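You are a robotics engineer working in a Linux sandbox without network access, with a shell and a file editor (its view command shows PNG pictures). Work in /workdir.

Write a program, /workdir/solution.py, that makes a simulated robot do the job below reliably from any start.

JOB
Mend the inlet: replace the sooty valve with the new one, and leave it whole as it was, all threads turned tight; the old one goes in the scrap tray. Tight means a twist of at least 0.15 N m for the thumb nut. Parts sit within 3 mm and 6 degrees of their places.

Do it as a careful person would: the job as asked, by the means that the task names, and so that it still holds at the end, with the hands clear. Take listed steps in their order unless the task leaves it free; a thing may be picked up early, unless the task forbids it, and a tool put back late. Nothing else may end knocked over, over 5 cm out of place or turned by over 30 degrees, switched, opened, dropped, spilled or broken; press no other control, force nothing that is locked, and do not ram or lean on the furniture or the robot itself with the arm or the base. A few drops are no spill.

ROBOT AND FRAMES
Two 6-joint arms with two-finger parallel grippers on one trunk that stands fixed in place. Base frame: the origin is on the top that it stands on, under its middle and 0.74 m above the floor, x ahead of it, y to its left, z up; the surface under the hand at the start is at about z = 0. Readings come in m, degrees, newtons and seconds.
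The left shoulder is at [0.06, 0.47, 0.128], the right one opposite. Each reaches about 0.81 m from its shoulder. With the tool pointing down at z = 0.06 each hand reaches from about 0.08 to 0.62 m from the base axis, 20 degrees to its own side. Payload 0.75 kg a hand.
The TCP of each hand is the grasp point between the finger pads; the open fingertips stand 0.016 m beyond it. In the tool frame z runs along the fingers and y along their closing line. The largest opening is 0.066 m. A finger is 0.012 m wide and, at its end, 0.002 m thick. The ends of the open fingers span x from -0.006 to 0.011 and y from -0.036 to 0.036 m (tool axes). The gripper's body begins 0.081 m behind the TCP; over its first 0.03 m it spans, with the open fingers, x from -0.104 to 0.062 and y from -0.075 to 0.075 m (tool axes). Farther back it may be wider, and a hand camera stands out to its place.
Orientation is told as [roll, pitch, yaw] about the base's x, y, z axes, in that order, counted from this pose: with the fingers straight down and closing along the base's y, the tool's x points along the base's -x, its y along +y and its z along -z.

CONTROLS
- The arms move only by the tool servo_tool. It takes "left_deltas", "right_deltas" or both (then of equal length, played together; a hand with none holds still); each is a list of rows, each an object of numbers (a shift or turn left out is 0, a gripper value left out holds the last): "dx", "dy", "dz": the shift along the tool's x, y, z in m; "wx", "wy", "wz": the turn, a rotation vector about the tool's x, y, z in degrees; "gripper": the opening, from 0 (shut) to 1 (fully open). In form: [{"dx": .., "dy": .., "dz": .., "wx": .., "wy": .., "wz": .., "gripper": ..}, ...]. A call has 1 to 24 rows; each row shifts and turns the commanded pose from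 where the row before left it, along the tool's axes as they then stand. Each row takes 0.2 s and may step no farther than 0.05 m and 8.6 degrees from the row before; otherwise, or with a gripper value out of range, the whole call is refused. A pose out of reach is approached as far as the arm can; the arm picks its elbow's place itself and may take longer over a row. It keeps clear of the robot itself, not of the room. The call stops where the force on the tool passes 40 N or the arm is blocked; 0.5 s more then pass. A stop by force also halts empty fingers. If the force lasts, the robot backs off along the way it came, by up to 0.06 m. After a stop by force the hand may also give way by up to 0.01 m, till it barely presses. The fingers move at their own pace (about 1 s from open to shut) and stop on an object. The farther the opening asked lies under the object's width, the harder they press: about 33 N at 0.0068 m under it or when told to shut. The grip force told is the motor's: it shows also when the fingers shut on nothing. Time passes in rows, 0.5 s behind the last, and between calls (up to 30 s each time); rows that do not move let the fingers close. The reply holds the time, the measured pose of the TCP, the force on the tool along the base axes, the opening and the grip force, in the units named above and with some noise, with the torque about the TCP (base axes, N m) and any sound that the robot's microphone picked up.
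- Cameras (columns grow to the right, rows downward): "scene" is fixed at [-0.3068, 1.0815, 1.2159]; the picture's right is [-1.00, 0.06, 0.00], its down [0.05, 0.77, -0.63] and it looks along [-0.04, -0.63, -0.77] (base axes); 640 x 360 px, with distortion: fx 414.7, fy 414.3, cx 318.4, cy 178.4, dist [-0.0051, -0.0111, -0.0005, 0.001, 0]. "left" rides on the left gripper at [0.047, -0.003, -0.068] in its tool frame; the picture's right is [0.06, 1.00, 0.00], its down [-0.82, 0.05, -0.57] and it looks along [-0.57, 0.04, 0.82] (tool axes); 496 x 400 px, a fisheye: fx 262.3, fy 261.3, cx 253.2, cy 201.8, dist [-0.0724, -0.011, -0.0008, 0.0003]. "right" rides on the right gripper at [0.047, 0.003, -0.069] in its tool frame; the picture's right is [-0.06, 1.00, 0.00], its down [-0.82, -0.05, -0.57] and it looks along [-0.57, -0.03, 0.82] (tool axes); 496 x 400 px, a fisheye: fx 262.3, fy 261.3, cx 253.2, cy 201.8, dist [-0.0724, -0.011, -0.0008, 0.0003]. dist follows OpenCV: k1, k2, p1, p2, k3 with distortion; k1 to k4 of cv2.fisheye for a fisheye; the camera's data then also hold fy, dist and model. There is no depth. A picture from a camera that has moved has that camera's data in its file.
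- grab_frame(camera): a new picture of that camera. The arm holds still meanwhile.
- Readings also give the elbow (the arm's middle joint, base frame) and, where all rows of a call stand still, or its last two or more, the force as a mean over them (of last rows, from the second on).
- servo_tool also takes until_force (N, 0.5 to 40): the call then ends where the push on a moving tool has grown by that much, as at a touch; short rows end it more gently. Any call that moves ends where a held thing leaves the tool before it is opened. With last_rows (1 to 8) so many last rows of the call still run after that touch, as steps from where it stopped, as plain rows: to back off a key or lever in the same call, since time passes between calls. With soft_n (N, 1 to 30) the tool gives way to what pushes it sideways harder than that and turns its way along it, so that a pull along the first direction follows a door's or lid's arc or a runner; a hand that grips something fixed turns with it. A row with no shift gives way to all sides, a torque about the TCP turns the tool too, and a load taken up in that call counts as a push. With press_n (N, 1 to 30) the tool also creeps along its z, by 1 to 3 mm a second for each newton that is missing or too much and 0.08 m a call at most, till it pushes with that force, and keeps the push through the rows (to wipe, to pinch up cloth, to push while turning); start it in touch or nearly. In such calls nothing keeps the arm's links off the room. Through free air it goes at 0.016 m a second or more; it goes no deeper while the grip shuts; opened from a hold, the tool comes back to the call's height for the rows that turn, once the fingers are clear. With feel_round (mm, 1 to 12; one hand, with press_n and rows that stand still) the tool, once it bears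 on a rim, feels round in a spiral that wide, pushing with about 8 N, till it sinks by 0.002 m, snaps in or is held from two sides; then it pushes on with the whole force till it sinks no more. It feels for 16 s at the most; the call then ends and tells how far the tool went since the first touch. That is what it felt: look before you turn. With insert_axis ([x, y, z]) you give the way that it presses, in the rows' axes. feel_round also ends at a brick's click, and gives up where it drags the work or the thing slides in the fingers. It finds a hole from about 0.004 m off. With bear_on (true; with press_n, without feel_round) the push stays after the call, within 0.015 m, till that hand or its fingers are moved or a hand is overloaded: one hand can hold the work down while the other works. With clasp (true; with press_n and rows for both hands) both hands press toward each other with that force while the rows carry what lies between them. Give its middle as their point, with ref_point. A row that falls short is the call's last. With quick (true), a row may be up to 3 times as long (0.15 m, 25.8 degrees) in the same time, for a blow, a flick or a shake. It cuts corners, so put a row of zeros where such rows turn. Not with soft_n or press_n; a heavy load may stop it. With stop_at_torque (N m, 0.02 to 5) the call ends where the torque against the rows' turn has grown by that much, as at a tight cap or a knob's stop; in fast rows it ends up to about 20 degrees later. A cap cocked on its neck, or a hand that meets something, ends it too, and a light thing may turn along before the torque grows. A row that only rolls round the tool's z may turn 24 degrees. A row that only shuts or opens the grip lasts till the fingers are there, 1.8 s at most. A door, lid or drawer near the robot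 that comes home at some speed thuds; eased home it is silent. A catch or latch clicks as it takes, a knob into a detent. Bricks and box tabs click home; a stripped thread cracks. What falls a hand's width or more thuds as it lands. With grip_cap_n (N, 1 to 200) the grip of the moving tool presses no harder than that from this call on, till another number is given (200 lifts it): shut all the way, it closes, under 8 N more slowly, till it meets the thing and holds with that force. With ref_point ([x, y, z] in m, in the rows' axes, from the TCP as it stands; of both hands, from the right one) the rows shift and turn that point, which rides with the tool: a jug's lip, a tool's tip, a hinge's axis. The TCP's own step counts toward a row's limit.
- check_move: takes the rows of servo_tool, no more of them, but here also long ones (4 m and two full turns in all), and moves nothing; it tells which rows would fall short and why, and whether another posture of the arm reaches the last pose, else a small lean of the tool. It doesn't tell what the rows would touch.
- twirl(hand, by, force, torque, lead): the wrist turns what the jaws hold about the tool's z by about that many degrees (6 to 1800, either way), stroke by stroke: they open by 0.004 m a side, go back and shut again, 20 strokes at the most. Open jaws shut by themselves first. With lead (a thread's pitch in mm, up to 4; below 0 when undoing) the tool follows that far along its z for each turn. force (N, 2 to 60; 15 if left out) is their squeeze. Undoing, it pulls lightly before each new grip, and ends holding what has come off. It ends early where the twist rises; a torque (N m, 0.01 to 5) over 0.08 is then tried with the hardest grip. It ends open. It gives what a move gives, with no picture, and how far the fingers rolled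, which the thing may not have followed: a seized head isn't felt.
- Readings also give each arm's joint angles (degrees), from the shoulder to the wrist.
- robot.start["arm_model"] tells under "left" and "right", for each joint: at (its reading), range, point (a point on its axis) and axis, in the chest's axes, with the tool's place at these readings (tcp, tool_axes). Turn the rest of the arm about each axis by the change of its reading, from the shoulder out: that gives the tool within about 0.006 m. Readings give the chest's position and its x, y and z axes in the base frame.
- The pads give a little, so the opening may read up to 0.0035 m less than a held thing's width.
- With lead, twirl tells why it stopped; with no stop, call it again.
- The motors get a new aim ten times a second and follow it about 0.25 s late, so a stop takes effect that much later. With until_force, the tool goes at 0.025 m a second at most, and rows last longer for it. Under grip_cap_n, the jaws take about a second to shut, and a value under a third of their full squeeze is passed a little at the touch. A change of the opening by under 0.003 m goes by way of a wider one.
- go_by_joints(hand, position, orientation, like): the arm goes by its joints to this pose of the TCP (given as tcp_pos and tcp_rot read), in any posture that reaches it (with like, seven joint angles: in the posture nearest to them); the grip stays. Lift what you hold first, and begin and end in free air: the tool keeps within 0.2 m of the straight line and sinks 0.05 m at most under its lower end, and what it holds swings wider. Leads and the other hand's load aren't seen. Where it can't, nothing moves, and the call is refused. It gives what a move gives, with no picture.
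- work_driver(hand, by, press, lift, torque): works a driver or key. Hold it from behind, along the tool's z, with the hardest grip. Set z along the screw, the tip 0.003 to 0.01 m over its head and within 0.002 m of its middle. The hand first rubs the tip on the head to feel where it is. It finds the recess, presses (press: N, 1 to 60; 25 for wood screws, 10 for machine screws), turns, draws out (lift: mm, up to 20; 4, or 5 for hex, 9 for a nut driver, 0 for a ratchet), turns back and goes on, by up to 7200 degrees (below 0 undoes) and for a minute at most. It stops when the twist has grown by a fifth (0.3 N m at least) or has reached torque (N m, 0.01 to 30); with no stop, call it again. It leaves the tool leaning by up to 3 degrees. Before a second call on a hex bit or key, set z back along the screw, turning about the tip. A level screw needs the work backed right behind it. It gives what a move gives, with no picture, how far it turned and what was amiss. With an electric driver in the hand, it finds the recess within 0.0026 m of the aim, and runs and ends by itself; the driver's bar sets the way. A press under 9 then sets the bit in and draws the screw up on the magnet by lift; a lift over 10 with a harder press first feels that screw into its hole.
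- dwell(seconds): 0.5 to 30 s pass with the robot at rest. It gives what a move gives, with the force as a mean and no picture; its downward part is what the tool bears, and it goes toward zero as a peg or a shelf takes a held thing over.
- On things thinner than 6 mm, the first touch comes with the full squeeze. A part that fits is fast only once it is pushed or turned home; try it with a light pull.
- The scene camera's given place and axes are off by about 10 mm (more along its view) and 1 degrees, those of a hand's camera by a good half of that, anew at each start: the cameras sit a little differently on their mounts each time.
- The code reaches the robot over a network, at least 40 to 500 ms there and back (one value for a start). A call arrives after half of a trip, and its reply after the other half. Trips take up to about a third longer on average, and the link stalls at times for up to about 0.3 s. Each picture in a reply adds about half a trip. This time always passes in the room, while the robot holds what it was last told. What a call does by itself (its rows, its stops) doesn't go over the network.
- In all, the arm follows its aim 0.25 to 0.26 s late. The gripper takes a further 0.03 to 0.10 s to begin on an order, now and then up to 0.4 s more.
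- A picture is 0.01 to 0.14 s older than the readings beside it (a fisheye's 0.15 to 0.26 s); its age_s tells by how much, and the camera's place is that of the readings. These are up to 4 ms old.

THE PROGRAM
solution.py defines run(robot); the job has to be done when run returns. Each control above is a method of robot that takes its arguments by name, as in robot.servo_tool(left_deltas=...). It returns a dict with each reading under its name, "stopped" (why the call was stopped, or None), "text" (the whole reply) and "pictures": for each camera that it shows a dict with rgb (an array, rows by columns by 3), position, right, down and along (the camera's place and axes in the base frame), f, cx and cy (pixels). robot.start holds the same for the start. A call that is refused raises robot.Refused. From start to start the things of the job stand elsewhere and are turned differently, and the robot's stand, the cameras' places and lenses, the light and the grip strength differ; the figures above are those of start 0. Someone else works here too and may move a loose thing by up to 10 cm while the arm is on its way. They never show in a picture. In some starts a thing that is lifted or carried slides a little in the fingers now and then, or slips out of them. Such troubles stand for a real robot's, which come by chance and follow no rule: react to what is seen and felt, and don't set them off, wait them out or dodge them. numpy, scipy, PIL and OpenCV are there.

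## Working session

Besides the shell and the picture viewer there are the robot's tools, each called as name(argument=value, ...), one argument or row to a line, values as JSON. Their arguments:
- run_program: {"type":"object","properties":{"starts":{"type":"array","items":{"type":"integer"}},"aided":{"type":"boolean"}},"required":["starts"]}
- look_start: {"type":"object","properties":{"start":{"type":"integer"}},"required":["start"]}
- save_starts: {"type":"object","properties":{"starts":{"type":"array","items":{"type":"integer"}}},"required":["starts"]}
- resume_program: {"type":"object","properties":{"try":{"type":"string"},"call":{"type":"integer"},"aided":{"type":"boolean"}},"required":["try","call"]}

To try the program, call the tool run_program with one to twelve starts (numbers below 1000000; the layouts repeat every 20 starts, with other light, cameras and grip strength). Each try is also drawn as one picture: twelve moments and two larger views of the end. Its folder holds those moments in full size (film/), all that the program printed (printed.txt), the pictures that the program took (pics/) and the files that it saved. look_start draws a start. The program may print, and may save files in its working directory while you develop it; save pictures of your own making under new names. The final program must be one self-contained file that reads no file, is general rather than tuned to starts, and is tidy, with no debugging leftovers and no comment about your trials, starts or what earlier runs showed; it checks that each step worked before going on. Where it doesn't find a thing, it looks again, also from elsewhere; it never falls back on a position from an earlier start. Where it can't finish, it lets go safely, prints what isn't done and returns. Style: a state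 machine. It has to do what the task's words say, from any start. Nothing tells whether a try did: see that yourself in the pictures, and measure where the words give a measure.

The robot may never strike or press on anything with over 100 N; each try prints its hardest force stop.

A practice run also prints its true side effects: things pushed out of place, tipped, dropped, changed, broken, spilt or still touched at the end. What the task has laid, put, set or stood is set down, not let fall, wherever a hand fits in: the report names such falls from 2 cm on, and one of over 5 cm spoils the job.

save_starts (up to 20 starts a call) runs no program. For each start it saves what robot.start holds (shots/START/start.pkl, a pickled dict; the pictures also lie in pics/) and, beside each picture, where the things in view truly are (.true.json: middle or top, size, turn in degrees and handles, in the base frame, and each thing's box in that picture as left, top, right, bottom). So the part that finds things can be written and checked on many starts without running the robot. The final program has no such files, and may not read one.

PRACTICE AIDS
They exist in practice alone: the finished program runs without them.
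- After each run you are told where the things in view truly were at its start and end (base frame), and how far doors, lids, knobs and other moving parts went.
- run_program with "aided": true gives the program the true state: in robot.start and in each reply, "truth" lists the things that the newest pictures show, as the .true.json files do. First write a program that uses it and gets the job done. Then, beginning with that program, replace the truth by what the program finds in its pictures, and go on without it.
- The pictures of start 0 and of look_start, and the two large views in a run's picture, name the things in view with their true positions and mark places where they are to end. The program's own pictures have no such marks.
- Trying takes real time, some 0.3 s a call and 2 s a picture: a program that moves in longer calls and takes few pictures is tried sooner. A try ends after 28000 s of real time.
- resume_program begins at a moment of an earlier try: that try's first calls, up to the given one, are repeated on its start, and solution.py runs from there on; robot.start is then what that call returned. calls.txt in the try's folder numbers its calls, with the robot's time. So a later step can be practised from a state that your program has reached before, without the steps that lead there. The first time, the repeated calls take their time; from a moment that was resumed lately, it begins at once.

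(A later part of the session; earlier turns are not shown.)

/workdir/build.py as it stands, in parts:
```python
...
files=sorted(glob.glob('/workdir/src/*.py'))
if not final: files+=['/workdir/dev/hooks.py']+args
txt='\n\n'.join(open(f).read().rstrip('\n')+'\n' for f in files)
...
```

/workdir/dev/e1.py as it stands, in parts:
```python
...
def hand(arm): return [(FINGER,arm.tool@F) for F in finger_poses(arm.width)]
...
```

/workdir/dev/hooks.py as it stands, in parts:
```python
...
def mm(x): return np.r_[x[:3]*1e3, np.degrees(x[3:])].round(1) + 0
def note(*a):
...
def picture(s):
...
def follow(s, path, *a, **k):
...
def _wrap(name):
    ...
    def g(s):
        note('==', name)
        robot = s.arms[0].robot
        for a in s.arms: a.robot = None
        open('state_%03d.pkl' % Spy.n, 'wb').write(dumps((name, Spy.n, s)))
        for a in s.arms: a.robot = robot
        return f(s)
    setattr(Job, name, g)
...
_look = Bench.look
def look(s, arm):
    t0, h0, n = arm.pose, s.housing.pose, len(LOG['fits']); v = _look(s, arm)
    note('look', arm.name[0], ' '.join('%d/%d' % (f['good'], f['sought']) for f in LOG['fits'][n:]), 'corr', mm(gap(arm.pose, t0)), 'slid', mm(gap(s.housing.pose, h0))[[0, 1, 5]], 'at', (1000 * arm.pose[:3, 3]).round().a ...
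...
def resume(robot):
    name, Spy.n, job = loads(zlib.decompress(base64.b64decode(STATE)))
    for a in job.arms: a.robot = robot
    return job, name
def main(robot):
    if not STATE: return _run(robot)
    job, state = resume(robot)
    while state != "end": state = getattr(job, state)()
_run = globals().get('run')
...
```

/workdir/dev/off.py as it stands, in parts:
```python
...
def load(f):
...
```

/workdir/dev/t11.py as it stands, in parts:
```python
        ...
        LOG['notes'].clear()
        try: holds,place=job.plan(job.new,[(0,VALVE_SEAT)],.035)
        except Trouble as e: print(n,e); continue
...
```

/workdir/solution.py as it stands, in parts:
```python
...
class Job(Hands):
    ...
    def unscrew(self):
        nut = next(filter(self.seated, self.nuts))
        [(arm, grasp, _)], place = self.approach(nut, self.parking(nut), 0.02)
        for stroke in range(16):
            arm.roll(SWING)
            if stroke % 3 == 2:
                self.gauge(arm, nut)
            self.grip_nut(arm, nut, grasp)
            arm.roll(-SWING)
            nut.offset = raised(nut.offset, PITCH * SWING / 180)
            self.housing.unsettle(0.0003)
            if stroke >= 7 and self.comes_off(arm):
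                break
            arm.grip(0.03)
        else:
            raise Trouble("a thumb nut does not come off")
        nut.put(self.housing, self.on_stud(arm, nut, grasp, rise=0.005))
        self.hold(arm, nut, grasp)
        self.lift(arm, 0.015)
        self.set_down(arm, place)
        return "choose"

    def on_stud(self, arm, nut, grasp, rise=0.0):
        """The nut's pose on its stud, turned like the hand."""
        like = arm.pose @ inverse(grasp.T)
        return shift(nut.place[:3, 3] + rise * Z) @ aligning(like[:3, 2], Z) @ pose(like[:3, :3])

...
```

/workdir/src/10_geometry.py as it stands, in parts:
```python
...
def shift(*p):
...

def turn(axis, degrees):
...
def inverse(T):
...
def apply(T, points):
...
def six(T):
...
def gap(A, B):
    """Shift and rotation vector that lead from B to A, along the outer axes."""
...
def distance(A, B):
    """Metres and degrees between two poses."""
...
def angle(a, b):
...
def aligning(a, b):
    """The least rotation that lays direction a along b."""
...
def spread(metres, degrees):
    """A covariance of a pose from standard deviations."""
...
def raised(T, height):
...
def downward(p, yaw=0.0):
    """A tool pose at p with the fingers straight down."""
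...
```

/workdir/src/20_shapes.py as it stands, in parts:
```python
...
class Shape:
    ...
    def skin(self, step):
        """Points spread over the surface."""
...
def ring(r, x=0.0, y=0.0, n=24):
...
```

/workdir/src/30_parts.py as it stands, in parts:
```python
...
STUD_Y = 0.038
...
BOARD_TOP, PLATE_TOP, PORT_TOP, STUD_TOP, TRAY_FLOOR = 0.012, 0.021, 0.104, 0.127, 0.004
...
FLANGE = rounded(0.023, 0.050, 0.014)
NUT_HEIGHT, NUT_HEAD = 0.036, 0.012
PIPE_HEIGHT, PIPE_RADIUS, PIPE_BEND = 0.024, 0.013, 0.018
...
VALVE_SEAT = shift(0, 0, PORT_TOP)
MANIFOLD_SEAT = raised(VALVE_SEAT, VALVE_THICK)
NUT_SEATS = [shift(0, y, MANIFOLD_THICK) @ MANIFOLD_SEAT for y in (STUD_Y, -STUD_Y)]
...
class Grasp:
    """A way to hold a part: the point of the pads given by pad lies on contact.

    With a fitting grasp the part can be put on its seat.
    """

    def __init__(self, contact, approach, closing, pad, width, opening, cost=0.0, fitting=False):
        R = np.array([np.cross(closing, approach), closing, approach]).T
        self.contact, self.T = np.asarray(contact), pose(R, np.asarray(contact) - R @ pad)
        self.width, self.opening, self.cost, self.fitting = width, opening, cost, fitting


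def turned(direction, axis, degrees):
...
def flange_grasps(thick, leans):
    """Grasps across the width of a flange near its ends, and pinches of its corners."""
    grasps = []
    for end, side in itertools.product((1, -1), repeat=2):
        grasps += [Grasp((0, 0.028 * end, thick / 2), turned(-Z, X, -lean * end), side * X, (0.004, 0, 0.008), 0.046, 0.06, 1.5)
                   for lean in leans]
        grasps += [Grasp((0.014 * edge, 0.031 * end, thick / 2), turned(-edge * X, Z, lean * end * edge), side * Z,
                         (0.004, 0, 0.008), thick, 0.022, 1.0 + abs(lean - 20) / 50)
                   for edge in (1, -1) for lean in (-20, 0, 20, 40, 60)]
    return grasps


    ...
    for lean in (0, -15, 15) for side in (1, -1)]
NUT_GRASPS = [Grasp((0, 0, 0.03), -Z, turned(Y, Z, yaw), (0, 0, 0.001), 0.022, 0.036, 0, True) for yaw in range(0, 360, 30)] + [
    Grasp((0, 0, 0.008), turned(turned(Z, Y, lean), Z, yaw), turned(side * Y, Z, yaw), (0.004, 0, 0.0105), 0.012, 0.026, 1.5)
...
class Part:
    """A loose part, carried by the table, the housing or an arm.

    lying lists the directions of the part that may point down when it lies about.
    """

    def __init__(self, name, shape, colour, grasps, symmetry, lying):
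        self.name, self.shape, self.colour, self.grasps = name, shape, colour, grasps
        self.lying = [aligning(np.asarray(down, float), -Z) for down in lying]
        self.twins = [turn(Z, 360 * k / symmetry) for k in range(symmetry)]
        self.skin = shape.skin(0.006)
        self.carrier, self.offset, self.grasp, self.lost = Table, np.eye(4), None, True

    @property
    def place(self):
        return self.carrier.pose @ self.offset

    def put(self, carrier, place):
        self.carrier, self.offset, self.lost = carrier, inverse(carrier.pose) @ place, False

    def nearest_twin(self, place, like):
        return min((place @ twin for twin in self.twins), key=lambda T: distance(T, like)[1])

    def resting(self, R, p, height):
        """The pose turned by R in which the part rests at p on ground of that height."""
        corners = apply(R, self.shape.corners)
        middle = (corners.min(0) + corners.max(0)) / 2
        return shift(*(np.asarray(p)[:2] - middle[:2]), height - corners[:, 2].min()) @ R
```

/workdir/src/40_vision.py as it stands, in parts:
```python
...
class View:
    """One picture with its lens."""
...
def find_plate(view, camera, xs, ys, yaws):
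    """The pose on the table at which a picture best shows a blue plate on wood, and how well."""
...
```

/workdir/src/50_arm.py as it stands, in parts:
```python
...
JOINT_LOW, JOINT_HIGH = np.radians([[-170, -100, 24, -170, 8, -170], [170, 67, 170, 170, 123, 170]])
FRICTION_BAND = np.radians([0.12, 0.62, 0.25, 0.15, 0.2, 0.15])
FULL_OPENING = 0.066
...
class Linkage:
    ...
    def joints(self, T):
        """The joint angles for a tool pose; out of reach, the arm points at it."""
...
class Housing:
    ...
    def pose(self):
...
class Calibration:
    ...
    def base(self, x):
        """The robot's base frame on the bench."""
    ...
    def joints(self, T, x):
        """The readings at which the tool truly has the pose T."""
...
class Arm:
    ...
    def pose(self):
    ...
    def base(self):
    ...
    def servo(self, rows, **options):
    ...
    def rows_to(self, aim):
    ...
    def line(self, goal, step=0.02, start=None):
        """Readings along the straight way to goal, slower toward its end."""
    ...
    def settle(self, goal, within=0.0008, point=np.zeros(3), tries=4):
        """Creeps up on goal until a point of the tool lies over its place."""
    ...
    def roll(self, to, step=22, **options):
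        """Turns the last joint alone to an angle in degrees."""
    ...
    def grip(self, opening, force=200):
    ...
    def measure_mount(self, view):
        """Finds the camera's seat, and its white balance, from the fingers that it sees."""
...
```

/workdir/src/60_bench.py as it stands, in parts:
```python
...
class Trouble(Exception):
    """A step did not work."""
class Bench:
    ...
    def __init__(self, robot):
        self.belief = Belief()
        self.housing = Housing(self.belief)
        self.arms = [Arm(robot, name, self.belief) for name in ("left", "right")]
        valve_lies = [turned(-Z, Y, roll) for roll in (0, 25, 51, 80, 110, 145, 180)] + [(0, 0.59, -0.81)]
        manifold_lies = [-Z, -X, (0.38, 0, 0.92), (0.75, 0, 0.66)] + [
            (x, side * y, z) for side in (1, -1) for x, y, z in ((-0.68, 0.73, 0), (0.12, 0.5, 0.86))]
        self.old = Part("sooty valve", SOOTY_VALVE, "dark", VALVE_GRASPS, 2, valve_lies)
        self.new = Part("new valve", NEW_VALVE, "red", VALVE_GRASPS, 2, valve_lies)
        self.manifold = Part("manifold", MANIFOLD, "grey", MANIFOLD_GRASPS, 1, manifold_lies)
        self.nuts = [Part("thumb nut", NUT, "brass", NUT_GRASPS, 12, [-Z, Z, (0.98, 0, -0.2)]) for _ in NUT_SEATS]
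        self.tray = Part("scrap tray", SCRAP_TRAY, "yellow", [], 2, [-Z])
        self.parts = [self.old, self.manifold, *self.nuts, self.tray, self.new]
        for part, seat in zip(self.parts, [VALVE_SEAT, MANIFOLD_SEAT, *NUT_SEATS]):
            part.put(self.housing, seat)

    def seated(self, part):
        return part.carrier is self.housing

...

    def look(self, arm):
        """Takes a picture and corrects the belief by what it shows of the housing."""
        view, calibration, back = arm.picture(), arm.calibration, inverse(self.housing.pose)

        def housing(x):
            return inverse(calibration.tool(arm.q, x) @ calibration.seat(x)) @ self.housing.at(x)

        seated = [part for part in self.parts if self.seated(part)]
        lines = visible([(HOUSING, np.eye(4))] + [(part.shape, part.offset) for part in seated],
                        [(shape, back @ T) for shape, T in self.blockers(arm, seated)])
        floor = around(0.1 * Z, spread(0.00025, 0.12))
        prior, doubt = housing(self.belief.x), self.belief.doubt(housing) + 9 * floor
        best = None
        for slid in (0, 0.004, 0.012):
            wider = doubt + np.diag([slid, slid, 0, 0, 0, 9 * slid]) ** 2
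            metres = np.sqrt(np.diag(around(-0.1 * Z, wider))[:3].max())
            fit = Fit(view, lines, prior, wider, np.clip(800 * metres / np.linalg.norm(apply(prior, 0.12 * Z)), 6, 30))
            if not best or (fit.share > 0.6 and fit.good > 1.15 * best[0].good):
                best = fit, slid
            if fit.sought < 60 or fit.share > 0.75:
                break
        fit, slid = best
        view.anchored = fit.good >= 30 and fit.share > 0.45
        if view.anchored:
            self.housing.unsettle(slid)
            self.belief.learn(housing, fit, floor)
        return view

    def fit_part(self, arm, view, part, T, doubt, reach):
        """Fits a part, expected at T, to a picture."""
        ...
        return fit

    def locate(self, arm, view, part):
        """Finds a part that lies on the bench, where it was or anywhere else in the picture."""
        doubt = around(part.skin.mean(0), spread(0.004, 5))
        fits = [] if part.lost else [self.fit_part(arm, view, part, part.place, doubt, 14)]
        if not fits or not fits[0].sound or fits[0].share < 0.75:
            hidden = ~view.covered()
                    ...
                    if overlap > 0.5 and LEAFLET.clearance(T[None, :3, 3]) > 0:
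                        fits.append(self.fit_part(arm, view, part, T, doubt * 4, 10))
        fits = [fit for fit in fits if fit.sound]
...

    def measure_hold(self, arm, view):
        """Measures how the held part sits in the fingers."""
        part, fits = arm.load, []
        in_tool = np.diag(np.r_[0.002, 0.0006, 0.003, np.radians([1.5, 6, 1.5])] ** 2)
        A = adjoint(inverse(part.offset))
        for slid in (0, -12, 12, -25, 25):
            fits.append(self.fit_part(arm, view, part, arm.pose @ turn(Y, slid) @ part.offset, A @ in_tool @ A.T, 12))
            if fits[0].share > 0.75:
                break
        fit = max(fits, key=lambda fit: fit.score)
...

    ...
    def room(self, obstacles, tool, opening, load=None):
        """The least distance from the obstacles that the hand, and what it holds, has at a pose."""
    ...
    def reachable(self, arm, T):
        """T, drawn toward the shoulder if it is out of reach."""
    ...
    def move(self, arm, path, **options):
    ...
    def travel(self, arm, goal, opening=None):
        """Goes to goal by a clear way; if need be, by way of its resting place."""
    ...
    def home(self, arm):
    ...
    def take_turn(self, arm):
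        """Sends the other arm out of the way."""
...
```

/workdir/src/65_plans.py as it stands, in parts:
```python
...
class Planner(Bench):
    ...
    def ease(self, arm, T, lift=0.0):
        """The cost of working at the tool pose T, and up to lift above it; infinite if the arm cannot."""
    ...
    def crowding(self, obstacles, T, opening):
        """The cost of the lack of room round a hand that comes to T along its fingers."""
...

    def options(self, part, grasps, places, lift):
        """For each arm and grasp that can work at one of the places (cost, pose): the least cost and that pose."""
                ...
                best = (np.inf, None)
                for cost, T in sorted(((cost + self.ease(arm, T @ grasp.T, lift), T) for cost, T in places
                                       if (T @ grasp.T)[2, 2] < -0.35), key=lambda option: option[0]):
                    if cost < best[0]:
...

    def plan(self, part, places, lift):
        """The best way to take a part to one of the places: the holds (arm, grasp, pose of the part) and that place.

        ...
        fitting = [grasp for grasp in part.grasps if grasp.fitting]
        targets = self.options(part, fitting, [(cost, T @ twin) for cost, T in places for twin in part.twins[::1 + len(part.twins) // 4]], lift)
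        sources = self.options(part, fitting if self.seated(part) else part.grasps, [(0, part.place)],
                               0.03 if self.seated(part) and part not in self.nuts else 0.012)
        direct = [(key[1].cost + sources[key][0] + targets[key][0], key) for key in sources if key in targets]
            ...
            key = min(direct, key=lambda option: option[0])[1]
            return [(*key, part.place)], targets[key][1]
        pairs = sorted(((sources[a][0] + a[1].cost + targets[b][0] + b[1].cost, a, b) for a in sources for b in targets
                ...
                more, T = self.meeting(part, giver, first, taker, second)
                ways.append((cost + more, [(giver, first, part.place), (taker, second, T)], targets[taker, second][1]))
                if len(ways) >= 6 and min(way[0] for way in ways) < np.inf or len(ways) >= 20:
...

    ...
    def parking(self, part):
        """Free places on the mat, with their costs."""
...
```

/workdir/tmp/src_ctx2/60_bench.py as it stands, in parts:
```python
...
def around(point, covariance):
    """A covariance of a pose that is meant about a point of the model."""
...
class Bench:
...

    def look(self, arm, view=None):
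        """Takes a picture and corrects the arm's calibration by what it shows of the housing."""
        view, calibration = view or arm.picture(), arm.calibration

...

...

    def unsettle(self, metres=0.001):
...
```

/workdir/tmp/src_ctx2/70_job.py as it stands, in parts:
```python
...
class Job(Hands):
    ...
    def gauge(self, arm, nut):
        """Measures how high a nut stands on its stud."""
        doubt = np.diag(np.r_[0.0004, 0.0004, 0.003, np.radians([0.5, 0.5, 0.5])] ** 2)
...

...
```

```bash
cd /workdir && python3 - <<'E'
def sub(f,*pairs):
    s=open(f).read()
    for a,b in zip(pairs[::2],pairs[1::2]):
        assert a in s,(f,a)
        s=s.replace(a,b)
    open(f,'w').write(s)
open('dev/sub.py','w').write('''def sub(f,*pairs):
    s=open(f).read()
    for a,b in zip(pairs[::2],pairs[1::2]):
        assert a in s,(f,a)
        s=s.replace(a,b)
    open(f,'w').write(s)
def cut(f,a,b,new):
    s=open(f).read(); i=s.index(a); j=s.index(b,i) if b else len(s)
    open(f,'w').write(s[:i]+new+s[j:])
''')
import sys; sys.path.insert(0,'dev')
from sub import cut
sub('src/30_parts.py',
'''    With a fitting grasp the part can be put on its seat.
    """

    def __init__(self, contact, approach, closing, pad, width, opening, cost=0.0, fitting=False):''',
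'''    With a fitting grasp the part can be put on its seat. The hand may come at it askew by
    one of the angles in skews, since the closing fingers square the part.
    """

    def __init__(self, contact, approach, closing, pad, width, opening, cost=0.0, fitting=False, skews=(0,)):''',
'''        self.width, self.opening, self.cost, self.fitting = width, opening, cost, fitting
''','''        self.width, self.opening, self.cost, self.fitting = width, opening, cost, fitting
        self.skews = [(abs(skew) / 25, shift(contact) @ turn(Y, skew) @ shift(-self.contact)) for skew in skews]
''',
'(0.004, 0, 0.008), thick, 0.022, 1.0 + abs(lean - 20) / 50)','(0.004, 0, 0.008), thick, 0.034, 1.0 + abs(lean - 20) / 50, skews=(0, -20, 20, -38, 38))',
'(0, 0, 0.001), 0.022, 0.036, 0, True)','(0, 0, 0.001), 0.022, 0.033, 0, True)',
'''    def __init__(self, name, shape, colour, grasps, symmetry, lying):
        self.name, self.shape, self.colour, self.grasps = name, shape, colour, grasps''',
'''    def __init__(self, name, shape, colour, grasps, symmetry, lying, doubt=spread(0.004, 5)):
        self.name, self.shape, self.colour, self.grasps = name, shape, colour, grasps''',
'''        self.skin = shape.skin(0.006)
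''','''        self.skin = shape.skin(0.006)
        self.doubt = around(self.skin.mean(0), doubt)
''',
'''    def put(self, carrier, place):''','''    @property
    def middle(self):
        return apply(self.place, self.skin.mean(0))

    def put(self, carrier, place):''')
sub('src/60_bench.py',
'[], 2, [-Z])','[], 2, [-Z], spread((0.004, 0.004, 0.001), (1, 1, 5)))',
'''        doubt = around(part.skin.mean(0), spread(0.004, 5))
        fits = [] if part.lost else [self.fit_part(arm, view, part, part.place, doubt, 14)]''','''        fits = [] if part.lost else [self.fit_part(arm, view, part, part.place, part.doubt, 14)]''',
'part, T, doubt * 4, 10))','part, T, part.doubt * 4, 10))',
'''    def look(self, arm):
        """Takes a picture and corrects the belief by what it shows of the housing."""
        view, calibration, back = arm.picture(), arm.calibration, inverse(self.housing.pose)''','''    def look(self, arm, view=None):
        """Takes a picture and corrects the belief by what it shows of the housing."""
        view, calibration, back = view or arm.picture(), arm.calibration, inverse(self.housing.pose)''',
'''            if not best or (fit.share > 0.6 and fit.good > 1.15 * best[0].good):
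                best = fit, slid
            if fit.sought < 60 or fit.share > 0.75:
                break
        fit, slid = best
        view.anchored = fit.good >= 30 and fit.share > 0.45
''','''            if not best or (fit.share > 0.55 and fit.score > best[0].score + 8):
                best = fit, slid
            if fit.sought < 60 or (fit.share > 0.55 and fit.surprise < 16):
                break
        fit, slid = best
        view.anchored = fit.good > 9 + 0.42 * fit.sought
''',
'''        in_tool = np.diag(np.r_[0.002, 0.0006, 0.003, np.radians([1.5, 6, 1.5])] ** 2)
''','''        in_tool = spread((0.002, 0.0006, 0.003), (1.5, 6, 1.5))
''',
'''            if fits[0].share > 0.75:
                break''','''            if fits[0].share > 0.7 and fits[0].surprise < 12:
                break''')
sub('src/65_plans.py',
'''                for cost, T in sorted(((cost + self.ease(arm, T @ grasp.T, lift), T) for cost, T in places
                                       if (T @ grasp.T)[2, 2] < -0.35), key=lambda option: option[0]):''',
'''                poses = [(cost + more, T @ skew) for cost, T in places for more, skew in grasp.skews[:None if picking else 1]]
                for cost, T in sorted(((cost + self.ease(arm, T @ grasp.T, lift), T) for cost, T in poses
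                                       if (T @ grasp.T)[2, 2] < -0.35), key=lambda option: option[0]):''',
'def options(self, part, grasps, places, lift):','def options(self, part, grasps, places, lift, picking=False):',
'def plan(self, part, places, lift):','def plan(self, part, places, lift, seating):',
'''        targets = self.options(part, fitting, [(cost''','''        targets = self.options(part, fitting if seating or self.seated(part) else part.grasps, [(cost''',
'part not in self.nuts else 0.012)','part not in self.nuts else 0.012, picking=True)',
'return [(*key, part.place)], targets[key][1]','return [(*key, sources[key][1])], targets[key][1]',
'[(giver, first, part.place), (taker','[(giver, first, sources[giver, first][1]), (taker')
sub('dev/hooks.py','def look(s, arm):','def look(s, arm, view=None):','v = _look(s, arm)','v = _look(s, arm, view)')
sub('dev/t11.py','[(0,VALVE_SEAT)],.035)','[(0,VALVE_SEAT)],.035,True)')
E
cat > src/70_hands.py <<'E'
# ------------------------------------------------------------------ handling the parts

class Hands(Planner):
    """Picking parts up, passing them on, setting them down and putting them over the studs."""

    def approach(self, part, places, lift, seating=False):
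        """Plans the way of a part, looks at it closely and brings the open fingers round it."""
        for _ in range(4):
            holds, place = self.plan(part, places, lift, seating)
            arm, grasp, T = holds[0]
            entry = inverse(part.place) @ T @ grasp.T
            self.take_turn(arm)
            self.travel(arm, self.reachable(arm, part.place @ entry @ shift(0, 0, -0.04)), grasp.opening)
            view = self.look(arm)
            if not (view.anchored if self.seated(part) else self.locate(arm, view, part)):
                part.lost = not self.seated(part)
                raise Trouble(f"the {part.name} is not where it was")
            goal = part.place @ entry
            if (np.less(distance(goal, T @ grasp.T), (0.012, 15)).all() and self.ease(arm, goal) < np.inf
                    and self.crowding(self.obstacles(arm, [part]), goal, grasp.opening) < np.inf):
                self.move(arm, arm.line(self.reachable(arm, goal @ shift(0, 0, -0.022))))
                self.move(arm, arm.line(goal, 0.008))
                arm.settle(goal, 0.001)
                return holds, place
        raise Trouble(f"the {part.name} keeps out of reach")

    def close(self, arm, part, grasp):
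        arm.grip(0, 15)
        note('close', arm.width, grasp.width)
        if not -0.004 < arm.width - grasp.width < (0.003 if grasp.fitting else 0.015):
            arm.grip(grasp.opening)
            raise Trouble(f"the fingers did not close on the {part.name} as they should")
        arm.grip(0, 35)
        self.hold(arm, part, grasp)

    def hold(self, arm, part, grasp):
        """Notes that the fingers have centred and squared a part between them."""
        held = inverse(arm.pose) @ part.place
        square = aligning(held[:3, :3] @ grasp.T[:3, 1], Y) @ pose(held[:3, :3])
        part.put(arm, arm.pose @ shift(apply(held, grasp.contact) * (1, 0, 1)) @ square @ shift(-grasp.contact))
        part.grasp, arm.load = grasp, part

    def check_hold(self, arm):
        """Looks at the held part, to see that it is still there and how it sits."""
        part, view = arm.load, self.look(arm)
        seen = self.measure_hold(arm, view)
        note('hold', arm.width, mm(six(part.offset @ part.grasp.T)))
        if abs(arm.width - part.grasp.width + 0.0005) > 0.0045 or (part.grasp.fitting and not seen):
            raise Trouble(f"the {part.name} has slipped")
        return view

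    def lift(self, arm, height):
        self.move(arm, arm.line(self.reachable(arm, raised(arm.pose, min(height, 0.03))), 0.006))
        if height > 0.03:
            self.move(arm, arm.line(self.reachable(arm, raised(arm.pose, height - 0.03))))
        self.check_hold(arm)

    def fetch(self, part, places, lift, seating=False):
        """Takes a part up in a grasp that serves one of the places; gives the arm and that place."""
        holds, place = self.approach(part, places, lift, seating)
        arm, grasp, _ = holds[0]
        clear = 0.04 if self.seated(part) else 0.025
        self.close(arm, part, grasp)
        self.lift(arm, clear)
        for taker, grasp, T in holds[1:]:
            self.pass_on(arm, taker, grasp, T)
            arm = taker
        return arm, place

    def pass_on(self, giver, taker, grasp, T):
        """Hands the held part over at the pose T."""
        part = giver.load
        self.travel(giver, self.tool_for(part, T))
        self.travel(taker, part.place @ grasp.T @ shift(0, 0, -0.045), grasp.opening)
        for back in (0.025, 0):
            fit = self.fit_part(taker, self.look(taker), part, part.place, around(grasp.contact, spread(0.005, 6)), 24)
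            if not fit.sound:
                raise Trouble(f"the {part.name} is not seen in the other hand")
            part.put(giver, fit.place)
            self.move(taker, taker.line(part.place @ grasp.T @ shift(0, 0, -back), 0.008))
        taker.settle(part.place @ grasp.T, 0.001)
        opening = part.grasp.width + 0.012
        self.close(taker, part, grasp)
        self.withdraw(giver, opening)
        self.take_turn(taker)
        self.check_hold(taker)

    def tool_for(self, part, T):
        return T @ inverse(part.offset)

    def hover(self, arm, place, height):
        """Brings the held part over its place and measures it there."""
        self.travel(arm, self.reachable(arm, self.tool_for(arm.load, raised(place, height))))
        return self.check_hold(arm)

    def touch_down(self, arm, goal, beyond):
        """Lowers the hand to goal and on, by beyond at the most, till something bears it."""
        self.move(arm, arm.line(raised(goal, 0.002), 0.006), touching=True)
        for depth in np.arange(0.001, beyond, 0.002):
            self.move(arm, arm.line(raised(goal, -depth), 0.003), touching=True)
            if (arm.pose - goal)[2, 3] + depth > 0.0025:
                return True
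        return False

    def withdraw(self, arm, opening):
        arm.grip(opening)
        arm.load = None
        arm.aim = arm.q + np.clip(arm.aim - arm.q, -FRICTION_BAND, FRICTION_BAND)
        self.move(arm, arm.line(self.reachable(arm, arm.pose @ shift(0, 0, -0.04)), 0.008))

    def release(self, arm, carrier, place):
        part = arm.load
        part.put(carrier, place)
        self.withdraw(arm, min(arm.width + 0.011, part.grasp.opening))

    def set_down(self, arm, place):
        part = arm.load
        self.hover(arm, place, 0.02)
        goal = self.tool_for(part, place)
        self.move(arm, arm.line(raised(goal, 0.008), 0.008))
        arm.settle(raised(goal, 0.008), 0.0015)
        self.touch_down(arm, goal, 0.02)
        note('set down', part.name, mm(gap(part.place, place)))
        self.release(arm, Table, part.place)
        if not self.locate(arm, self.look(arm), part):
            part.lost = True
            raise Trouble(f"the {part.name} is not seen where it was set down")
        note('lies', part.name, mm(gap(part.place, place)))

    def put_over_studs(self, arm, seat):
        """Puts the held part over the studs, in line with its seat on the housing."""
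        part, tips = arm.load, STUD_TOP - seat[2, 3]

        def goal(height, aside=(0, 0)):
            return shift(*aside, 0) @ self.tool_for(part, self.housing.pose @ raised(seat, height))

        if part is self.new:
            self.travel(arm, self.reachable(arm, raised(goal(tips), 0.03) @ shift(-0.05, 0, 0)))
            self.look(arm)
        self.hover(arm, self.housing.pose @ seat, tips + 0.012)
        for aside in [(0, 0), (0, 0), *ring(0.001, n=5)]:
            self.move(arm, arm.line(goal(tips + 0.003), 0.004))
            self.check_hold(arm)
            arm.settle(goal(tips + 0.002, aside), 0.0005, part.offset[:3, 3], 6)
            note('over', mm(gap(part.place, self.housing.pose @ raised(seat, tips))))
            self.move(arm, arm.line(goal(tips - 0.0055, aside), 0.002), touching=True)
            self.housing.unsettle(0.0005)
            self.check_hold(arm)
            note('seen', mm(gap(part.place, self.housing.pose @ raised(seat, tips))))
            if part.place[2, 3] < STUD_TOP - 0.002:
                return
        raise Trouble(f"the {part.name} does not go over the studs")

    def seat_flange(self, part, seat):
        """Fetches a valve or the manifold and slides it down the studs to its seat."""
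        arm, place = self.fetch(part, [(0, self.housing.pose @ seat)], 0.035, seating=True)
        seat = part.nearest_twin(seat, inverse(self.housing.pose) @ place)
        self.put_over_studs(arm, seat)
        self.touch_down(arm, self.tool_for(part, self.housing.pose @ seat), 0.008)
        note('home', mm(gap(part.place, self.housing.pose @ seat)))
        self.housing.unsettle(0.0005)
        self.release(arm, Table, part.place)
        if not self.find_on_housing(arm, self.look(arm), part) or not self.seated(part):
            raise Trouble(f"the {part.name} is not down on its seat")

    def put_away(self, arm):
        """Sets down what a hand holds in whatever way it can."""
        part, obstacles = arm.load, self.obstacles(arm)
        places = [(cost + 0.5 * k + self.ease(arm, self.tool_for(part, T), 0.02), T) for cost, spot in self.parking(part)
                  for k, R in enumerate(part.lying) for yaw in range(0, 360, 45)
                  for T in [part.resting(turn(Z, yaw) @ R, spot[:2, 3], 0)] if self.tool_for(part, T)[2, 2] < -0.5]
        for cost, T in sorted(places, key=lambda option: option[0]):
            if cost < np.inf and self.crowding(obstacles, self.tool_for(part, T), arm.width + 0.011) < np.inf:
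                return self.set_down(arm, T)
        raise Trouble(f"there is no place for the {part.name}")
E
cat > src/75_nuts.py <<'E'
# ------------------------------------------------------------------ turning the nuts

SWING = 150             # the wrist rolls from this many degrees on one side to as many on the other
STROKE = SWING / 180 * 0.001
THREAD = 0.0065
TIGHT = 0.27            # N m, well over the 0.15 asked for


class Fitter(Hands):
    """Turning a nut that stands on a stud, stroke by stroke."""

    def height(self, nut):
        return nut.offset[2, 3] - NUT_SEATS[0][2, 3]

    def gauge(self, arm, nut):
        """Measures how high a nut stands on its stud."""
        fit = self.fit_part(arm, self.look(arm), nut, nut.place, spread((0.0004, 0.0004, 0.003), 0.5), 8)
        if fit.good < 20 or fit.share < 0.45:
            nut.lost = True
            raise Trouble("a thumb nut is not seen on its stud")
        nut.offset = raised(nut.offset, (fit.place - nut.place)[2, 3])
        note('gauge', round(1000 * self.height(nut), 1))

    def on_stud(self, arm, nut, grasp):
        """The nut's pose on its stud, turned like the hand."""
        like = arm.pose @ inverse(grasp.T)
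        return shift(nut.place[:3, 3]) @ aligning(like[:3, 2], Z) @ pose(like[:3, :3])

    def regrip(self, arm, nut, grasp, roll, gauge, force=30):
        """Lets go of the nut, rolls the wrist back and grips it anew."""
        arm.grip(0.03)
        if not arm.roll(roll):
            raise Trouble(f"the {arm.name} hand cannot turn freely")
        self.housing.unsettle(0.0003)
        if gauge:
            self.gauge(arm, nut)
        arm.settle(self.on_stud(arm, nut, grasp) @ grasp.T, 0.0012)
        arm.grip(0, force)
        note('grip', arm.width, mm(gap(arm.pose, self.on_stud(arm, nut, grasp) @ grasp.T))[:3], arm.twist)
        if abs(arm.width - grasp.width + 0.001) > 0.004:
            raise Trouble("the fingers missed a thumb nut")

    def comes_off(self, arm, nut, grasp):
        """Pulls lightly at the gripped nut: takes it if it comes, and eases off if it holds."""
        before, place = arm.pose, self.on_stud(arm, nut, grasp)
        self.move(arm, arm.line(raised(before, 0.005), 0.003), touching=True)
        self.housing.unsettle(0.001)
        note('pull', mm(gap(arm.pose, before))[:3], arm.width, arm.twist)
        if (arm.pose - before)[2, 3] < 0.0025:
            arm.servo(arm.rows_to(arm.joints(before)))
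            return False
        nut.put(arm, arm.pose @ inverse(before) @ place)
        self.hold(arm, nut, grasp)
        return True

    def take_off(self, nut):
        [(arm, grasp, _)], place = self.approach(nut, self.parking(nut), 0.02)
        for stroke in range(16):
            self.regrip(arm, nut, grasp, SWING, gauge=stroke % 3 == 0)
            arm.roll(-SWING)
            nut.offset = raised(nut.offset, STROKE)
            if (self.height(nut) > THREAD + STROKE / 2 or stroke > 8) and self.comes_off(arm, nut, grasp):
                self.lift(arm, 0.015)
                return self.set_down(arm, place)
        raise Trouble("a thumb nut does not come off")

    def turn_on(self, arm, nut):
        """One stroke clockwise, bearing down lightly; False if the nut came to a stop."""
        for to in (0, SWING):
            if not arm.roll(to, 8, stop_at_torque=0.12):
                return False
            nut.offset = raised(nut.offset, -STROKE / 2)
        return arm.twist < 0.12

    def put_on(self, nut):
        """Puts a nut on a free stud and gives it a first turn."""
        arm, place = self.fetch(nut, [(0, self.housing.pose @ seat) for seat in self.seats(nut)], 0.03, seating=True)
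        seat = min(self.seats(nut), key=lambda seat: distance(self.housing.pose @ seat, place)[0])
        seat = min((seat @ turn(Z, yaw) for yaw in range(0, 360, 5)),
                   key=lambda T: abs(np.degrees(arm.joints(self.tool_for(nut, self.housing.pose @ T))[5]) + SWING))
        self.put_over_studs(arm, seat)
        true_in_hand = np.linalg.norm(nut.offset[:2, 3]) < 0.0025 and angle(nut.offset[:3, 2], -Z) < 4
        nut.put(self.housing, self.housing.pose @ raised(seat, nut.place[2, 3] - seat[2, 3]))
        arm.load = None
        note('true', true_in_hand, self.height(nut))
        if true_in_hand:
            self.turn_on(arm, nut)
        self.withdraw(arm, 0.03)

    def wring(self, arm):
        """Turns a seated nut on, a little at a time, till the twist is enough."""
        for _ in range(12):
            arm.roll(np.degrees(arm.aim[5]) + 3)
            note('wring', np.degrees([arm.aim[5], arm.q[5]]).round(1), arm.twist, arm.width)
            if arm.twist >= TIGHT or arm.aim[5] > JOINT_HIGH[5]:
                break
        return arm.twist >= TIGHT

    def run_down(self, nut):
        """Turns a nut down its stud and tight."""
        [(arm, grasp, _)], _ = self.approach(nut, [(0, nut.place)], 0)
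        stops = 0
        for stroke in range(14):
            self.regrip(arm, nut, grasp, -SWING + 17 * stops, gauge=stroke % 3 == 0 or stops, force=30 + 5 * stops)
            self.move(arm, arm.line(raised(arm.pose, -0.002), 0.003), touching=True)
            if self.turn_on(arm, nut):
                continue
            stops += 1
            if self.height(nut) < 0.002 and self.wring(arm):
                arm.roll(np.degrees(arm.q[5]))
                self.withdraw(arm, 0.03)
                self.housing.unsettle(0.001)
                self.gauge(arm, nut)
                return self.height(nut) < 0.0015
            if stops == 4:
                break
        self.withdraw(arm, 0.03)
        return False
E
cat > src/80_job.py <<'E'
# ------------------------------------------------------------------ the job

class Job(Fitter):
    """The state machine: each state is a method that gives the name of the next."""

    def __init__(self, robot):
        super().__init__(robot)
        self.robot, self.surveyed, self.tight, self.troubles = robot, False, [], []

    def run(self, state="find_bench"):
        while state != "end":
            try:
                state = getattr(self, state)()
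            except (Trouble, self.robot.Refused) as trouble:
                print(f"{state}: {trouble}")
                note('TROUBLE', trouble)
                self.troubles.append(state)
                state = "give_up" if self.troubles.count(state) > 5 or len(self.troubles) > 15 else "recover"

    def find_bench(self):
        """Finds the housing roughly, in the first pictures or from farther viewpoints."""
        pictures = self.robot.start["pictures"]
        for arm in self.arms:
            arm.measure_mount(View(pictures[arm.name]))
        views = [(View(pictures[arm.name], arm.gains), arm.camera) for arm in self.arms]
        for x in (0.22, 0.36, None):
            score, bench = max((find_plate(*seen, (0.1, 0.5), (-0.25, 0.25), range(-30, 31, 10)) for seen in views),
                               key=lambda found: found[0])
            if score > 0.45:
                break
            if x is None:
                print("Nothing is done: the housing is not to be seen.")
                return "end"
            for arm in self.arms:
                arm.follow(arm.line(downward((x, 0.14 * arm.side, 0.34))))
            views = [(arm.picture(), arm.camera) for arm in self.arms]
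        for arm in self.arms:
            arm.calibration.bench = bench
        return "survey"

    def survey(self):
        """Each arm looks at the housing from two sides, which shows how it is bent, and at its side of the bench."""
        for arm in self.arms[::-1]:
            self.take_turn(arm)
            self.travel(arm, self.reachable(arm, self.housing.pose @ downward((0.01, 0.06 * arm.side, 0.24))))
            self.find_housing(arm, first=not self.surveyed)
            self.travel(arm, self.reachable(arm, self.housing.pose @ downward((0, 0.06 * arm.side, 0.2), -70 * arm.side)))
            self.look(arm)
            if self.tray.lost or self.new.lost:
                self.travel(arm, downward((-0.04, 0.17 * arm.side, 0.23)))
                view = self.look(arm)
                for part in (self.tray, self.new):
                    if part.lost:
                        note('found', part.name, self.locate(arm, view, part), mm(six(part.place)))
        self.surveyed = True
        return "choose"

    def choose(self):
        """The step that the state of the parts calls for."""
        if any(part.lost for part in self.parts):
            return "search"
        if self.seated(self.old):
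            if any(map(self.seated, self.nuts)):
                return "unscrew"
            return "lift_manifold" if self.seated(self.manifold) else "scrap_old"
        steps = [("scrap_old", self.in_tray(self.old.middle)), ("fit_valve", self.seated(self.new)),
                 ("fit_manifold", self.seated(self.manifold)),
                 ("tighten", all(nut in self.tight for nut in self.nuts if self.seated(nut))),
                 ("start_nut", all(map(self.seated, self.nuts)))]
        return next((step for step, done in steps if not done), "inspect")

    def search(self):
        """Looks for a lost part, first near where it was last, then all over the bench."""
        part = next(part for part in self.parts if part.lost)
        last = part.middle[:2]
        spots = sorted(itertools.product((0.02, -0.17), (-0.38, -0.19, 0, 0.19, 0.38)), key=lambda p: np.linalg.norm(p - last))
        for yaw, (x, y) in itertools.product((0, 70), [last] + spots):
            arm = self.arms[int(y < self.arms[0].base[1, 3])]
            goal = self.reachable(arm, downward((x, y, 0.23), -yaw * arm.side))
            self.take_turn(arm)
            if self.ease(arm, goal) < np.inf and self.room(self.obstacles(arm), goal, FULL_OPENING) > 0.012:
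                self.travel(arm, goal, FULL_OPENING)
                view = self.look(arm)
                if self.find_on_housing(arm, view, part) or self.locate(arm, view, part):
                    return "choose"
        raise Trouble(f"the {part.name} is nowhere to be seen")

    def unscrew(self):
        self.take_off(next(filter(self.seated, self.nuts)))
        return "choose"

    def lift_manifold(self):
        self.set_down(*self.fetch(self.manifold, self.parking(self.manifold), 0.02))
        return "choose"

    def scrap_old(self):
        places = [(0.2 * k + yaw % 180 / 60, self.tray.place @ self.old.resting(turn(Z, yaw) @ R, (0, 0), TRAY_FLOOR))
                  for k, R in enumerate(self.old.lying) for yaw in (0, 180)]
        arm, place = self.fetch(self.old, places, 0.04)
        in_tray = inverse(self.tray.place) @ place
        if not self.locate(arm, self.hover(arm, place, 0.045), self.tray):
            self.tray.lost = True
            raise Trouble("the scrap tray is not where it was")
        self.set_down(arm, self.tray.place @ in_tray)
        return "choose"

    def fit_valve(self):
        self.seat_flange(self.new, VALVE_SEAT)
        return "choose"

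    def fit_manifold(self):
        self.seat_flange(self.manifold, MANIFOLD_SEAT)
        return "choose"

    def start_nut(self):
        self.put_on(next(nut for nut in self.nuts if not self.seated(nut)))
        return "choose"

    def tighten(self):
        nut = next(nut for nut in self.nuts if self.seated(nut) and nut not in self.tight)
        if self.run_down(nut):
            self.tight.append(nut)
            return "choose"
        if self.height(nut) > 0.002:
            self.take_off(nut)
        raise Trouble("a thumb nut did not come tight")

    def inspect(self):
        """Sees that the old valve still lies in the tray, and takes the hands away."""
        arm = self.arms[int(self.tray.middle[1] < self.arms[0].base[1, 3])]
        self.take_turn(arm)
        self.travel(arm, self.reachable(arm, downward((*self.tray.middle[:2], 0.2))), FULL_OPENING)
        view = self.look(arm)
        for part in (self.tray, self.old):
            part.lost = not self.locate(arm, view, part)
        if self.choose() != "inspect":
            raise Trouble("the sooty valve is not seen in the tray")
        self.travel(arm, self.home(arm))
        print("Done: the new valve is in, both nuts are tight and the sooty valve lies in the scrap tray.")
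        return "end"

    def recover(self):
        """Frees both hands, and looks the housing over anew."""
        for arm in sorted(self.arms, key=lambda arm: arm.load is not None):
            self.free_hand(arm)
            self.travel(arm, self.home(arm))
        return "survey"

    def free_hand(self, arm):
        part = arm.load
        if part:
            arm.grip(0, 35)
            if arm.width > max(part.grasp.width / 2, 0.002):
                self.move(arm, arm.line(self.reachable(arm, raised(arm.pose, 0.03)), 0.006))
                self.measure_hold(arm, self.look(arm))
                return self.put_away(arm)
            part.put(Table, part.place)
            part.lost = True
        if distance(arm.pose, self.home(arm))[0] > 0.05:
            self.withdraw(arm, arm.width + 0.01 if arm.squeeze > 3 else arm.width)
        arm.load = None

    def give_up(self):
        """Lowers what is held till it rests, lets go and tells what is left."""
        for arm in self.arms:
            try:
                if arm.load:
                    self.touch_down(arm, arm.pose, arm.pose[2, 3])
                    self.release(arm, Table, arm.load.place)
                self.free_hand(arm)
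                self.travel(arm, self.home(arm))
            except (Trouble, self.robot.Refused) as trouble:
                print(f"give_up: {trouble}")
        left = [("the sooty valve is not in the scrap tray", self.in_tray(self.old.middle) and not self.old.lost),
                ("the new valve is not fitted", self.seated(self.new)),
                ("the manifold is not on its seat", self.seated(self.manifold)),
                ("the nuts have not both been tightened", len(self.tight) == len(self.nuts))]
        print("Not finished:", "; ".join(text for text, done in left if not done) or "the last check failed")
        return "end"


def run(robot):
    Job(robot).run()
E
python3 - <<'E'
import sys; sys.path.insert(0,'/workdir/dev')
from sub import *
sub('/workdir/src/60_bench.py',
'''    def fit_part(self, arm, view''','''    def find_housing(self, arm, first):
        """Finds the housing in a picture from above, wherever it stands."""
        view = arm.picture()
        if first or not self.look(arm, view).anchored:
            x, y = self.housing.pose[:2, 3]
            score, T = find_plate(view, arm.camera, (x - 0.13, x + 0.13), (y - 0.13, y + 0.13), range(-32, 33, 4))
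            if score > 0.4 and first:
                arm.calibration.bench = arm.calibration.bench @ T
            elif score > 0.4:
                self.belief.x[self.housing.slide] = six(T)[[0, 1, 5]]
                self.housing.unsettle(0.005)
            if not self.look(arm, view).anchored:
                raise Trouble("the housing is not seen")

    def fit_part(self, arm, view''',
'''    def measure_hold(self''','''    def seats(self, part):
        """The seats on the housing that are open to a part."""
        if part in self.nuts:
            taken = [nut.offset for nut in self.nuts if nut is not part and self.seated(nut)]
            return [seat for seat in NUT_SEATS if self.seated(self.manifold) and all(distance(seat, T)[0] > STUD_Y for T in taken)]
        filled = any(self.seated(valve) for valve in (self.old, self.new) if valve is not part)
        return [MANIFOLD_SEAT] * filled if part is self.manifold else [VALVE_SEAT] * (not filled and part is not self.tray)

    def find_on_housing(self, arm, view, part):
        """Finds a part on its seat, or hanging on the studs above it."""
        def best(tries):
            fits = [(self.fit_part(arm, view, part, self.housing.pose @ raised(seat, height) @ tilt, part.doubt / 4, 10), seat)
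                    for seat in self.seats(part) for height, tilt in tries]
            return max((found for found in fits if found[0].sound), key=lambda found: found[0].score, default=(None, None))

        fit, seat = best([(THREAD * (part in self.nuts), np.eye(4))])
        if not fit or fit.share < 0.75:
            fit, seat = best(itertools.product((0, 0.008, 0.016, 0.024), [turn(axis, a) for axis, a in ((X, 0), (X, 14), (X, -14), (Y, 18), (Y, -18))]))
        if not fit:
            return False
        away = inverse(self.housing.pose @ seat) @ fit.place
        if np.linalg.norm(away[:2, 3]) < 0.0025 and angle(away[:3, 2], Z) < 4 and away[2, 3] < (0.009 if part in self.nuts else 0.0025):
            part.put(self.housing, self.housing.pose @ raised(seat, away[2, 3] * (part in self.nuts)))
        else:
            part.put(Table, fit.place)
        return True

    def measure_hold(self''',
'return part.carrier is self.housing','return part.carrier is self.housing and not part.lost',
'''            part.put(self.housing, seat)
''','''            part.put(self.housing, seat)
        self.tray.offset, self.new.offset = shift(-0.04, -0.17, 0), shift(-0.04, 0.17, 0)
''')
sub('/workdir/src/60_bench.py','''        self.tray.offset, self.new.offset = shift(-0.04, -0.17, 0), shift(-0.04, 0.17, 0)
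''','', '''            fits = [(self.fit_part(arm, view, part, self.housing.pose @ raised(seat, height) @ tilt, part.doubt / 4, 10), seat)
                    for seat in self.seats(part) for height, tilt in tries]''','''            fits = [(self.fit_part(arm, view, part, self.housing.pose @ raised(seat, height) @ tilt, part.doubt / 4, 10), seat)
                    for height, tilt in tries for seat in self.seats(part)]''')
sub('/workdir/src/75_nuts.py','THREAD = 0.0065\n','')
sub('/workdir/src/30_parts.py','NUT_HEIGHT, NUT_HEAD = 0.036, 0.012','NUT_HEIGHT, NUT_HEAD, THREAD = 0.036, 0.012, 0.0065')
sub('/workdir/dev/hooks.py','''        robot = s.arms[0].robot
        for a in s.arms: a.robot = None''','''        robot = s.robot
        for a in s.arms + [s]: a.robot = None''','for a in s.arms: a.robot = robot\n        return','for a in s.arms + [s]: a.robot = robot\n        return',
'for a in job.arms: a.robot = robot','for a in job.arms + [job]: a.robot = robot','''    while state != "end": state = getattr(job, state)()''','    job.run(state)')
E
python3 build.py; (python3 dev/t11.py 1 10 > tmp/a.txt &  python3 dev/t11.py 16 > tmp/b.txt; wait); cat tmp/a.txt tmp/b.txt
```

```text
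1805 lines
1 [0.21 0.02] [-0.005  0.16 ] 51 -6.0 left g26 [-4. 165. 29.] right g65 [-101. 202. 128.] to [0. 0. 104.] cpu 11.4 [[-49, -1, 130, -22, 40, -28], [82, 43, 53, 16, 41, 77]]
1 [0.21 0.02] [-0.005  0.16 ] 51 -6.0 left g7 [-6. 150. 29.] right g60 [-20. 203. 128.] to [0. 0. 104.] cpu 10.3 [[-51, 17, 105, -14, 73, -40], [74, 44, 53, 28, 36, 37]]
10 [0.36 0.02] [0.02  0.145] 51 30.0 left g56 [16. 152. 29.] right g66 [-97. 1. 129.] to [0. 0. 104.] cpu 8.3 [[-44, 11, 114, -8, 37, -68], [81, 16, 103, -62, 39, -38]]
10 [0.36 0.02] [0.02  0.145] 51 30.0 left g51 [26. 135. 29.] right g66 [-101. 122. 128.] to [0. 0. 104.] cpu 9.0 [[-48, 23, 92, 0, 66, 102], [67, 32, 71, 25, 35, 51]]
16 [0.26 0.02] [-0.173  0.03 ] 51 100.0 left g27 [-184. 28. 17.] right g65 [-102. 2. 128.] to [0. 0. 104.] cpu 10.2 [[-90, 6, 125, 9, 30, 163], [66, 10, 110, 62, 35, 10]]
16 [0.26 0.02] [-0.173  0.03 ] 51 100.0 right g37 [-167. 31. 17.] left g61 [-20. 118. 128.] to [0. 0. 104.] cpu 9.8 [[75, 27, 93, 32, 53, -39], [-44, -10, 132, -56, 40, -26]]
```

run_program(
  starts=[1,2,3],
  aided=true,
)

```text
start 1: the program ran to its end; ended at 785 s after 309 calls; force stops 0; side effects: none; picture: runs/012_start1/film.png
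truly, at the start (base frame, m): new valve middle [0.205, 0.18, 0.024], turned -6.0 degrees; inlet manifold middle [0.195, 0.02, 0.13], turned -90.0 degrees; thumb nut middle [0.21, 0.058, 0.135], turned -90.0 degrees; thumb nut middle [0.21, -0.018, 0.135], turned -90.0 degrees; sooty valve middle [0.21, 0.02, 0.094], turned -90.0 degrees; scrap tray top [0.16, -0.155, 0.016], turned -90.0 degrees; inlet housing middle [0.21, 0.02, 0.07], turned -90.0 degrees; reed valve leaflet middle [0.455, 0.086, 0.133], turned -87.0 degrees; reed valve board middle [0.21, 0.02, 0.021], turned -90.0 degrees; scrap tray middle [0.16, -0.155, 0.027], turned -90.0 degrees
truly, at the end (base frame, m): new valve middle [0.211, 0.02, 0.095], turned -90.0 degrees; inlet manifold middle [-0.033, -0.146, 0.019], turned -87.0 degrees; thumb nut middle [-0.008, 0.218, 0.018], turned -145.0 degrees; thumb nut middle [-0.008, 0.3, 0.018], turned -78.0 degrees; sooty valve middle [0.162, -0.154, 0.033], turned -90.0 degrees; scrap tray top [0.16, -0.155, 0.016], turned -90.0 degrees; scrap tray middle [0.16, -0.155, 0.027], turned -90.0 degrees; inlet housing middle [0.21, 0.02, 0.07], turned -90.0 degrees; reed valve board middle [0.21, 0.02, 0.021], turned -90.0 degrees
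fit_manifold: the right arm finds no clear way
recover: the right arm finds no clear way
recover: the right arm finds no clear way
recover: the right arm finds no clear way
recover: the right arm finds no clear way
recover: the right arm finds no clear way
recover: the right arm finds no clear way
give_up: the right arm finds no clear way
Not finished: the manifold is not on its seat; the nuts have not both been tightened
calls 309 pics 51 cpu 62

start 2: the program ran to its end; ended at 610 s after 232 calls; force stops 0; side effects: none; picture: runs/012_start2/film.png
truly, at the start (base frame, m): new valve middle [0.082, 0.172, 0.021], turned 110.0 degrees; inlet manifold middle [0.195, -0.03, 0.13], turned -90.0 degrees; thumb nut middle [0.21, 0.008, 0.135], turned -90.0 degrees; thumb nut middle [0.21, -0.068, 0.135], turned -90.0 degrees; sooty valve middle [0.21, -0.03, 0.094], turned -90.0 degrees; scrap tray top [0.16, -0.205, 0.016], turned -90.0 degrees; inlet housing middle [0.21, -0.03, 0.07], turned -90.0 degrees; reed valve leaflet middle [0.452, -0.079, 0.133], turned -89.0 degrees; reed valve board middle [0.21, -0.03, 0.021], turned -90.0 degrees; scrap tray middle [0.16, -0.205, 0.027], turned -90.0 degrees; workshop manual middle [0.455, -0.43, 0.009], turned -84.0 degrees
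truly, at the end (base frame, m): new valve middle [0.082, 0.172, 0.021], turned 110.0 degrees; inlet manifold middle [0.195, -0.03, 0.13], turned -90.0 degrees; thumb nut middle [0.346, -0.227, 0.009], turned 4.0 degrees; thumb nut middle [0.21, -0.068, 0.135], turned -90.0 degrees; sooty valve middle [0.21, -0.03, 0.095], turned -90.0 degrees; scrap tray top [0.16, -0.205, 0.016], turned -90.0 degrees; scrap tray middle [0.16, -0.205, 0.027], turned -90.0 degrees; workshop manual middle [0.455, -0.43, 0.009], turned -84.0 degrees; mug middle [0.5, -0.6, 0.048], turned -130.0 degrees
unscrew: the right arm was stopped: stopped in row 13 (right hand): the held thing left the tool; the commanded pose is now the measured one
search: the right arm was stopped: stopped in row 16 (right hand): the arm was blocked (upper arm on something outside); the commanded pose is now the measured one
search: the right arm was stopped: stopped in row 15 (right hand): the arm was blocked (upper arm on something outside); the commanded pose is now the measured one
search: the right arm was stopped: stopped in row 16 (right hand): the arm was blocked (upper arm on something outside); the commanded pose is now the measured one
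search: the right arm was stopped: stopped in row 16 (right hand): the arm was blocked (upper arm on something outside); the commanded pose is now the measured one
search: the right arm was stopped: stopped in row 16 (right hand): the arm was blocked (upper arm on something outside); the commanded pose is now the measured one
search: the right arm was stopped: stopped in row 16 (right hand): the arm was blocked (upper arm on something outside); the commanded pose is now the measured one
Not finished: the sooty valve is not in the scrap tray; the new valve is not fitted; the nuts have not both been tightened
calls 232 pics 70 cpu 93

start 3: the program ran to its end; ended at 272 s after 113 calls; force stops 0; side effects: none; picture: runs/012_start3/film.png
truly, at the start (base frame, m): new valve middle [0.215, 0.238, 0.024], turned 43.0 degrees; inlet manifold middle [0.295, 0.02, 0.13], turned -90.0 degrees; thumb nut middle [0.31, 0.058, 0.135], turned -90.0 degrees; thumb nut middle [0.31, -0.018, 0.135], turned -90.0 degrees; sooty valve middle [0.31, 0.02, 0.094], turned -90.0 degrees; scrap tray top [0.26, -0.155, 0.016], turned -90.0 degrees; scrap tray middle [0.26, -0.155, 0.027], turned -90.0 degrees; inlet housing middle [0.31, 0.02, 0.07], turned -90.0 degrees; reed valve board middle [0.31, 0.02, 0.021], turned -90.0 degrees; reed valve leaflet middle [0.567, 0.043, 0.133], turned -91.0 degrees
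truly, at the end (base frame, m): new valve middle [0.215, 0.238, 0.024], turned 43.0 degrees; inlet manifold middle [0.296, 0.02, 0.13], turned -90.0 degrees; thumb nut middle [0.174, -0.108, 0.018], turned 122.0 degrees; thumb nut middle [0.31, -0.018, 0.135], turned -90.0 degrees; sooty valve middle [0.31, 0.02, 0.095], turned -90.0 degrees; scrap tray top [0.26, -0.155, 0.016], turned -90.0 degrees; scrap tray middle [0.26, -0.155, 0.027], turned -90.0 degrees; workshop manual middle [0.555, -0.38, 0.009], turned -84.0 degrees
unscrew: the thumb nut has slipped
recover: the thumb nut has slipped
recover: the thumb nut has slipped
recover: the thumb nut has slipped
recover: the thumb nut has slipped
recover: the thumb nut has slipped
recover: the thumb nut has slipped
Not finished: the sooty valve is not in the scrap tray; the new valve is not fitted; the nuts have not both been tightened
calls 113 pics 24 cpu 24
```

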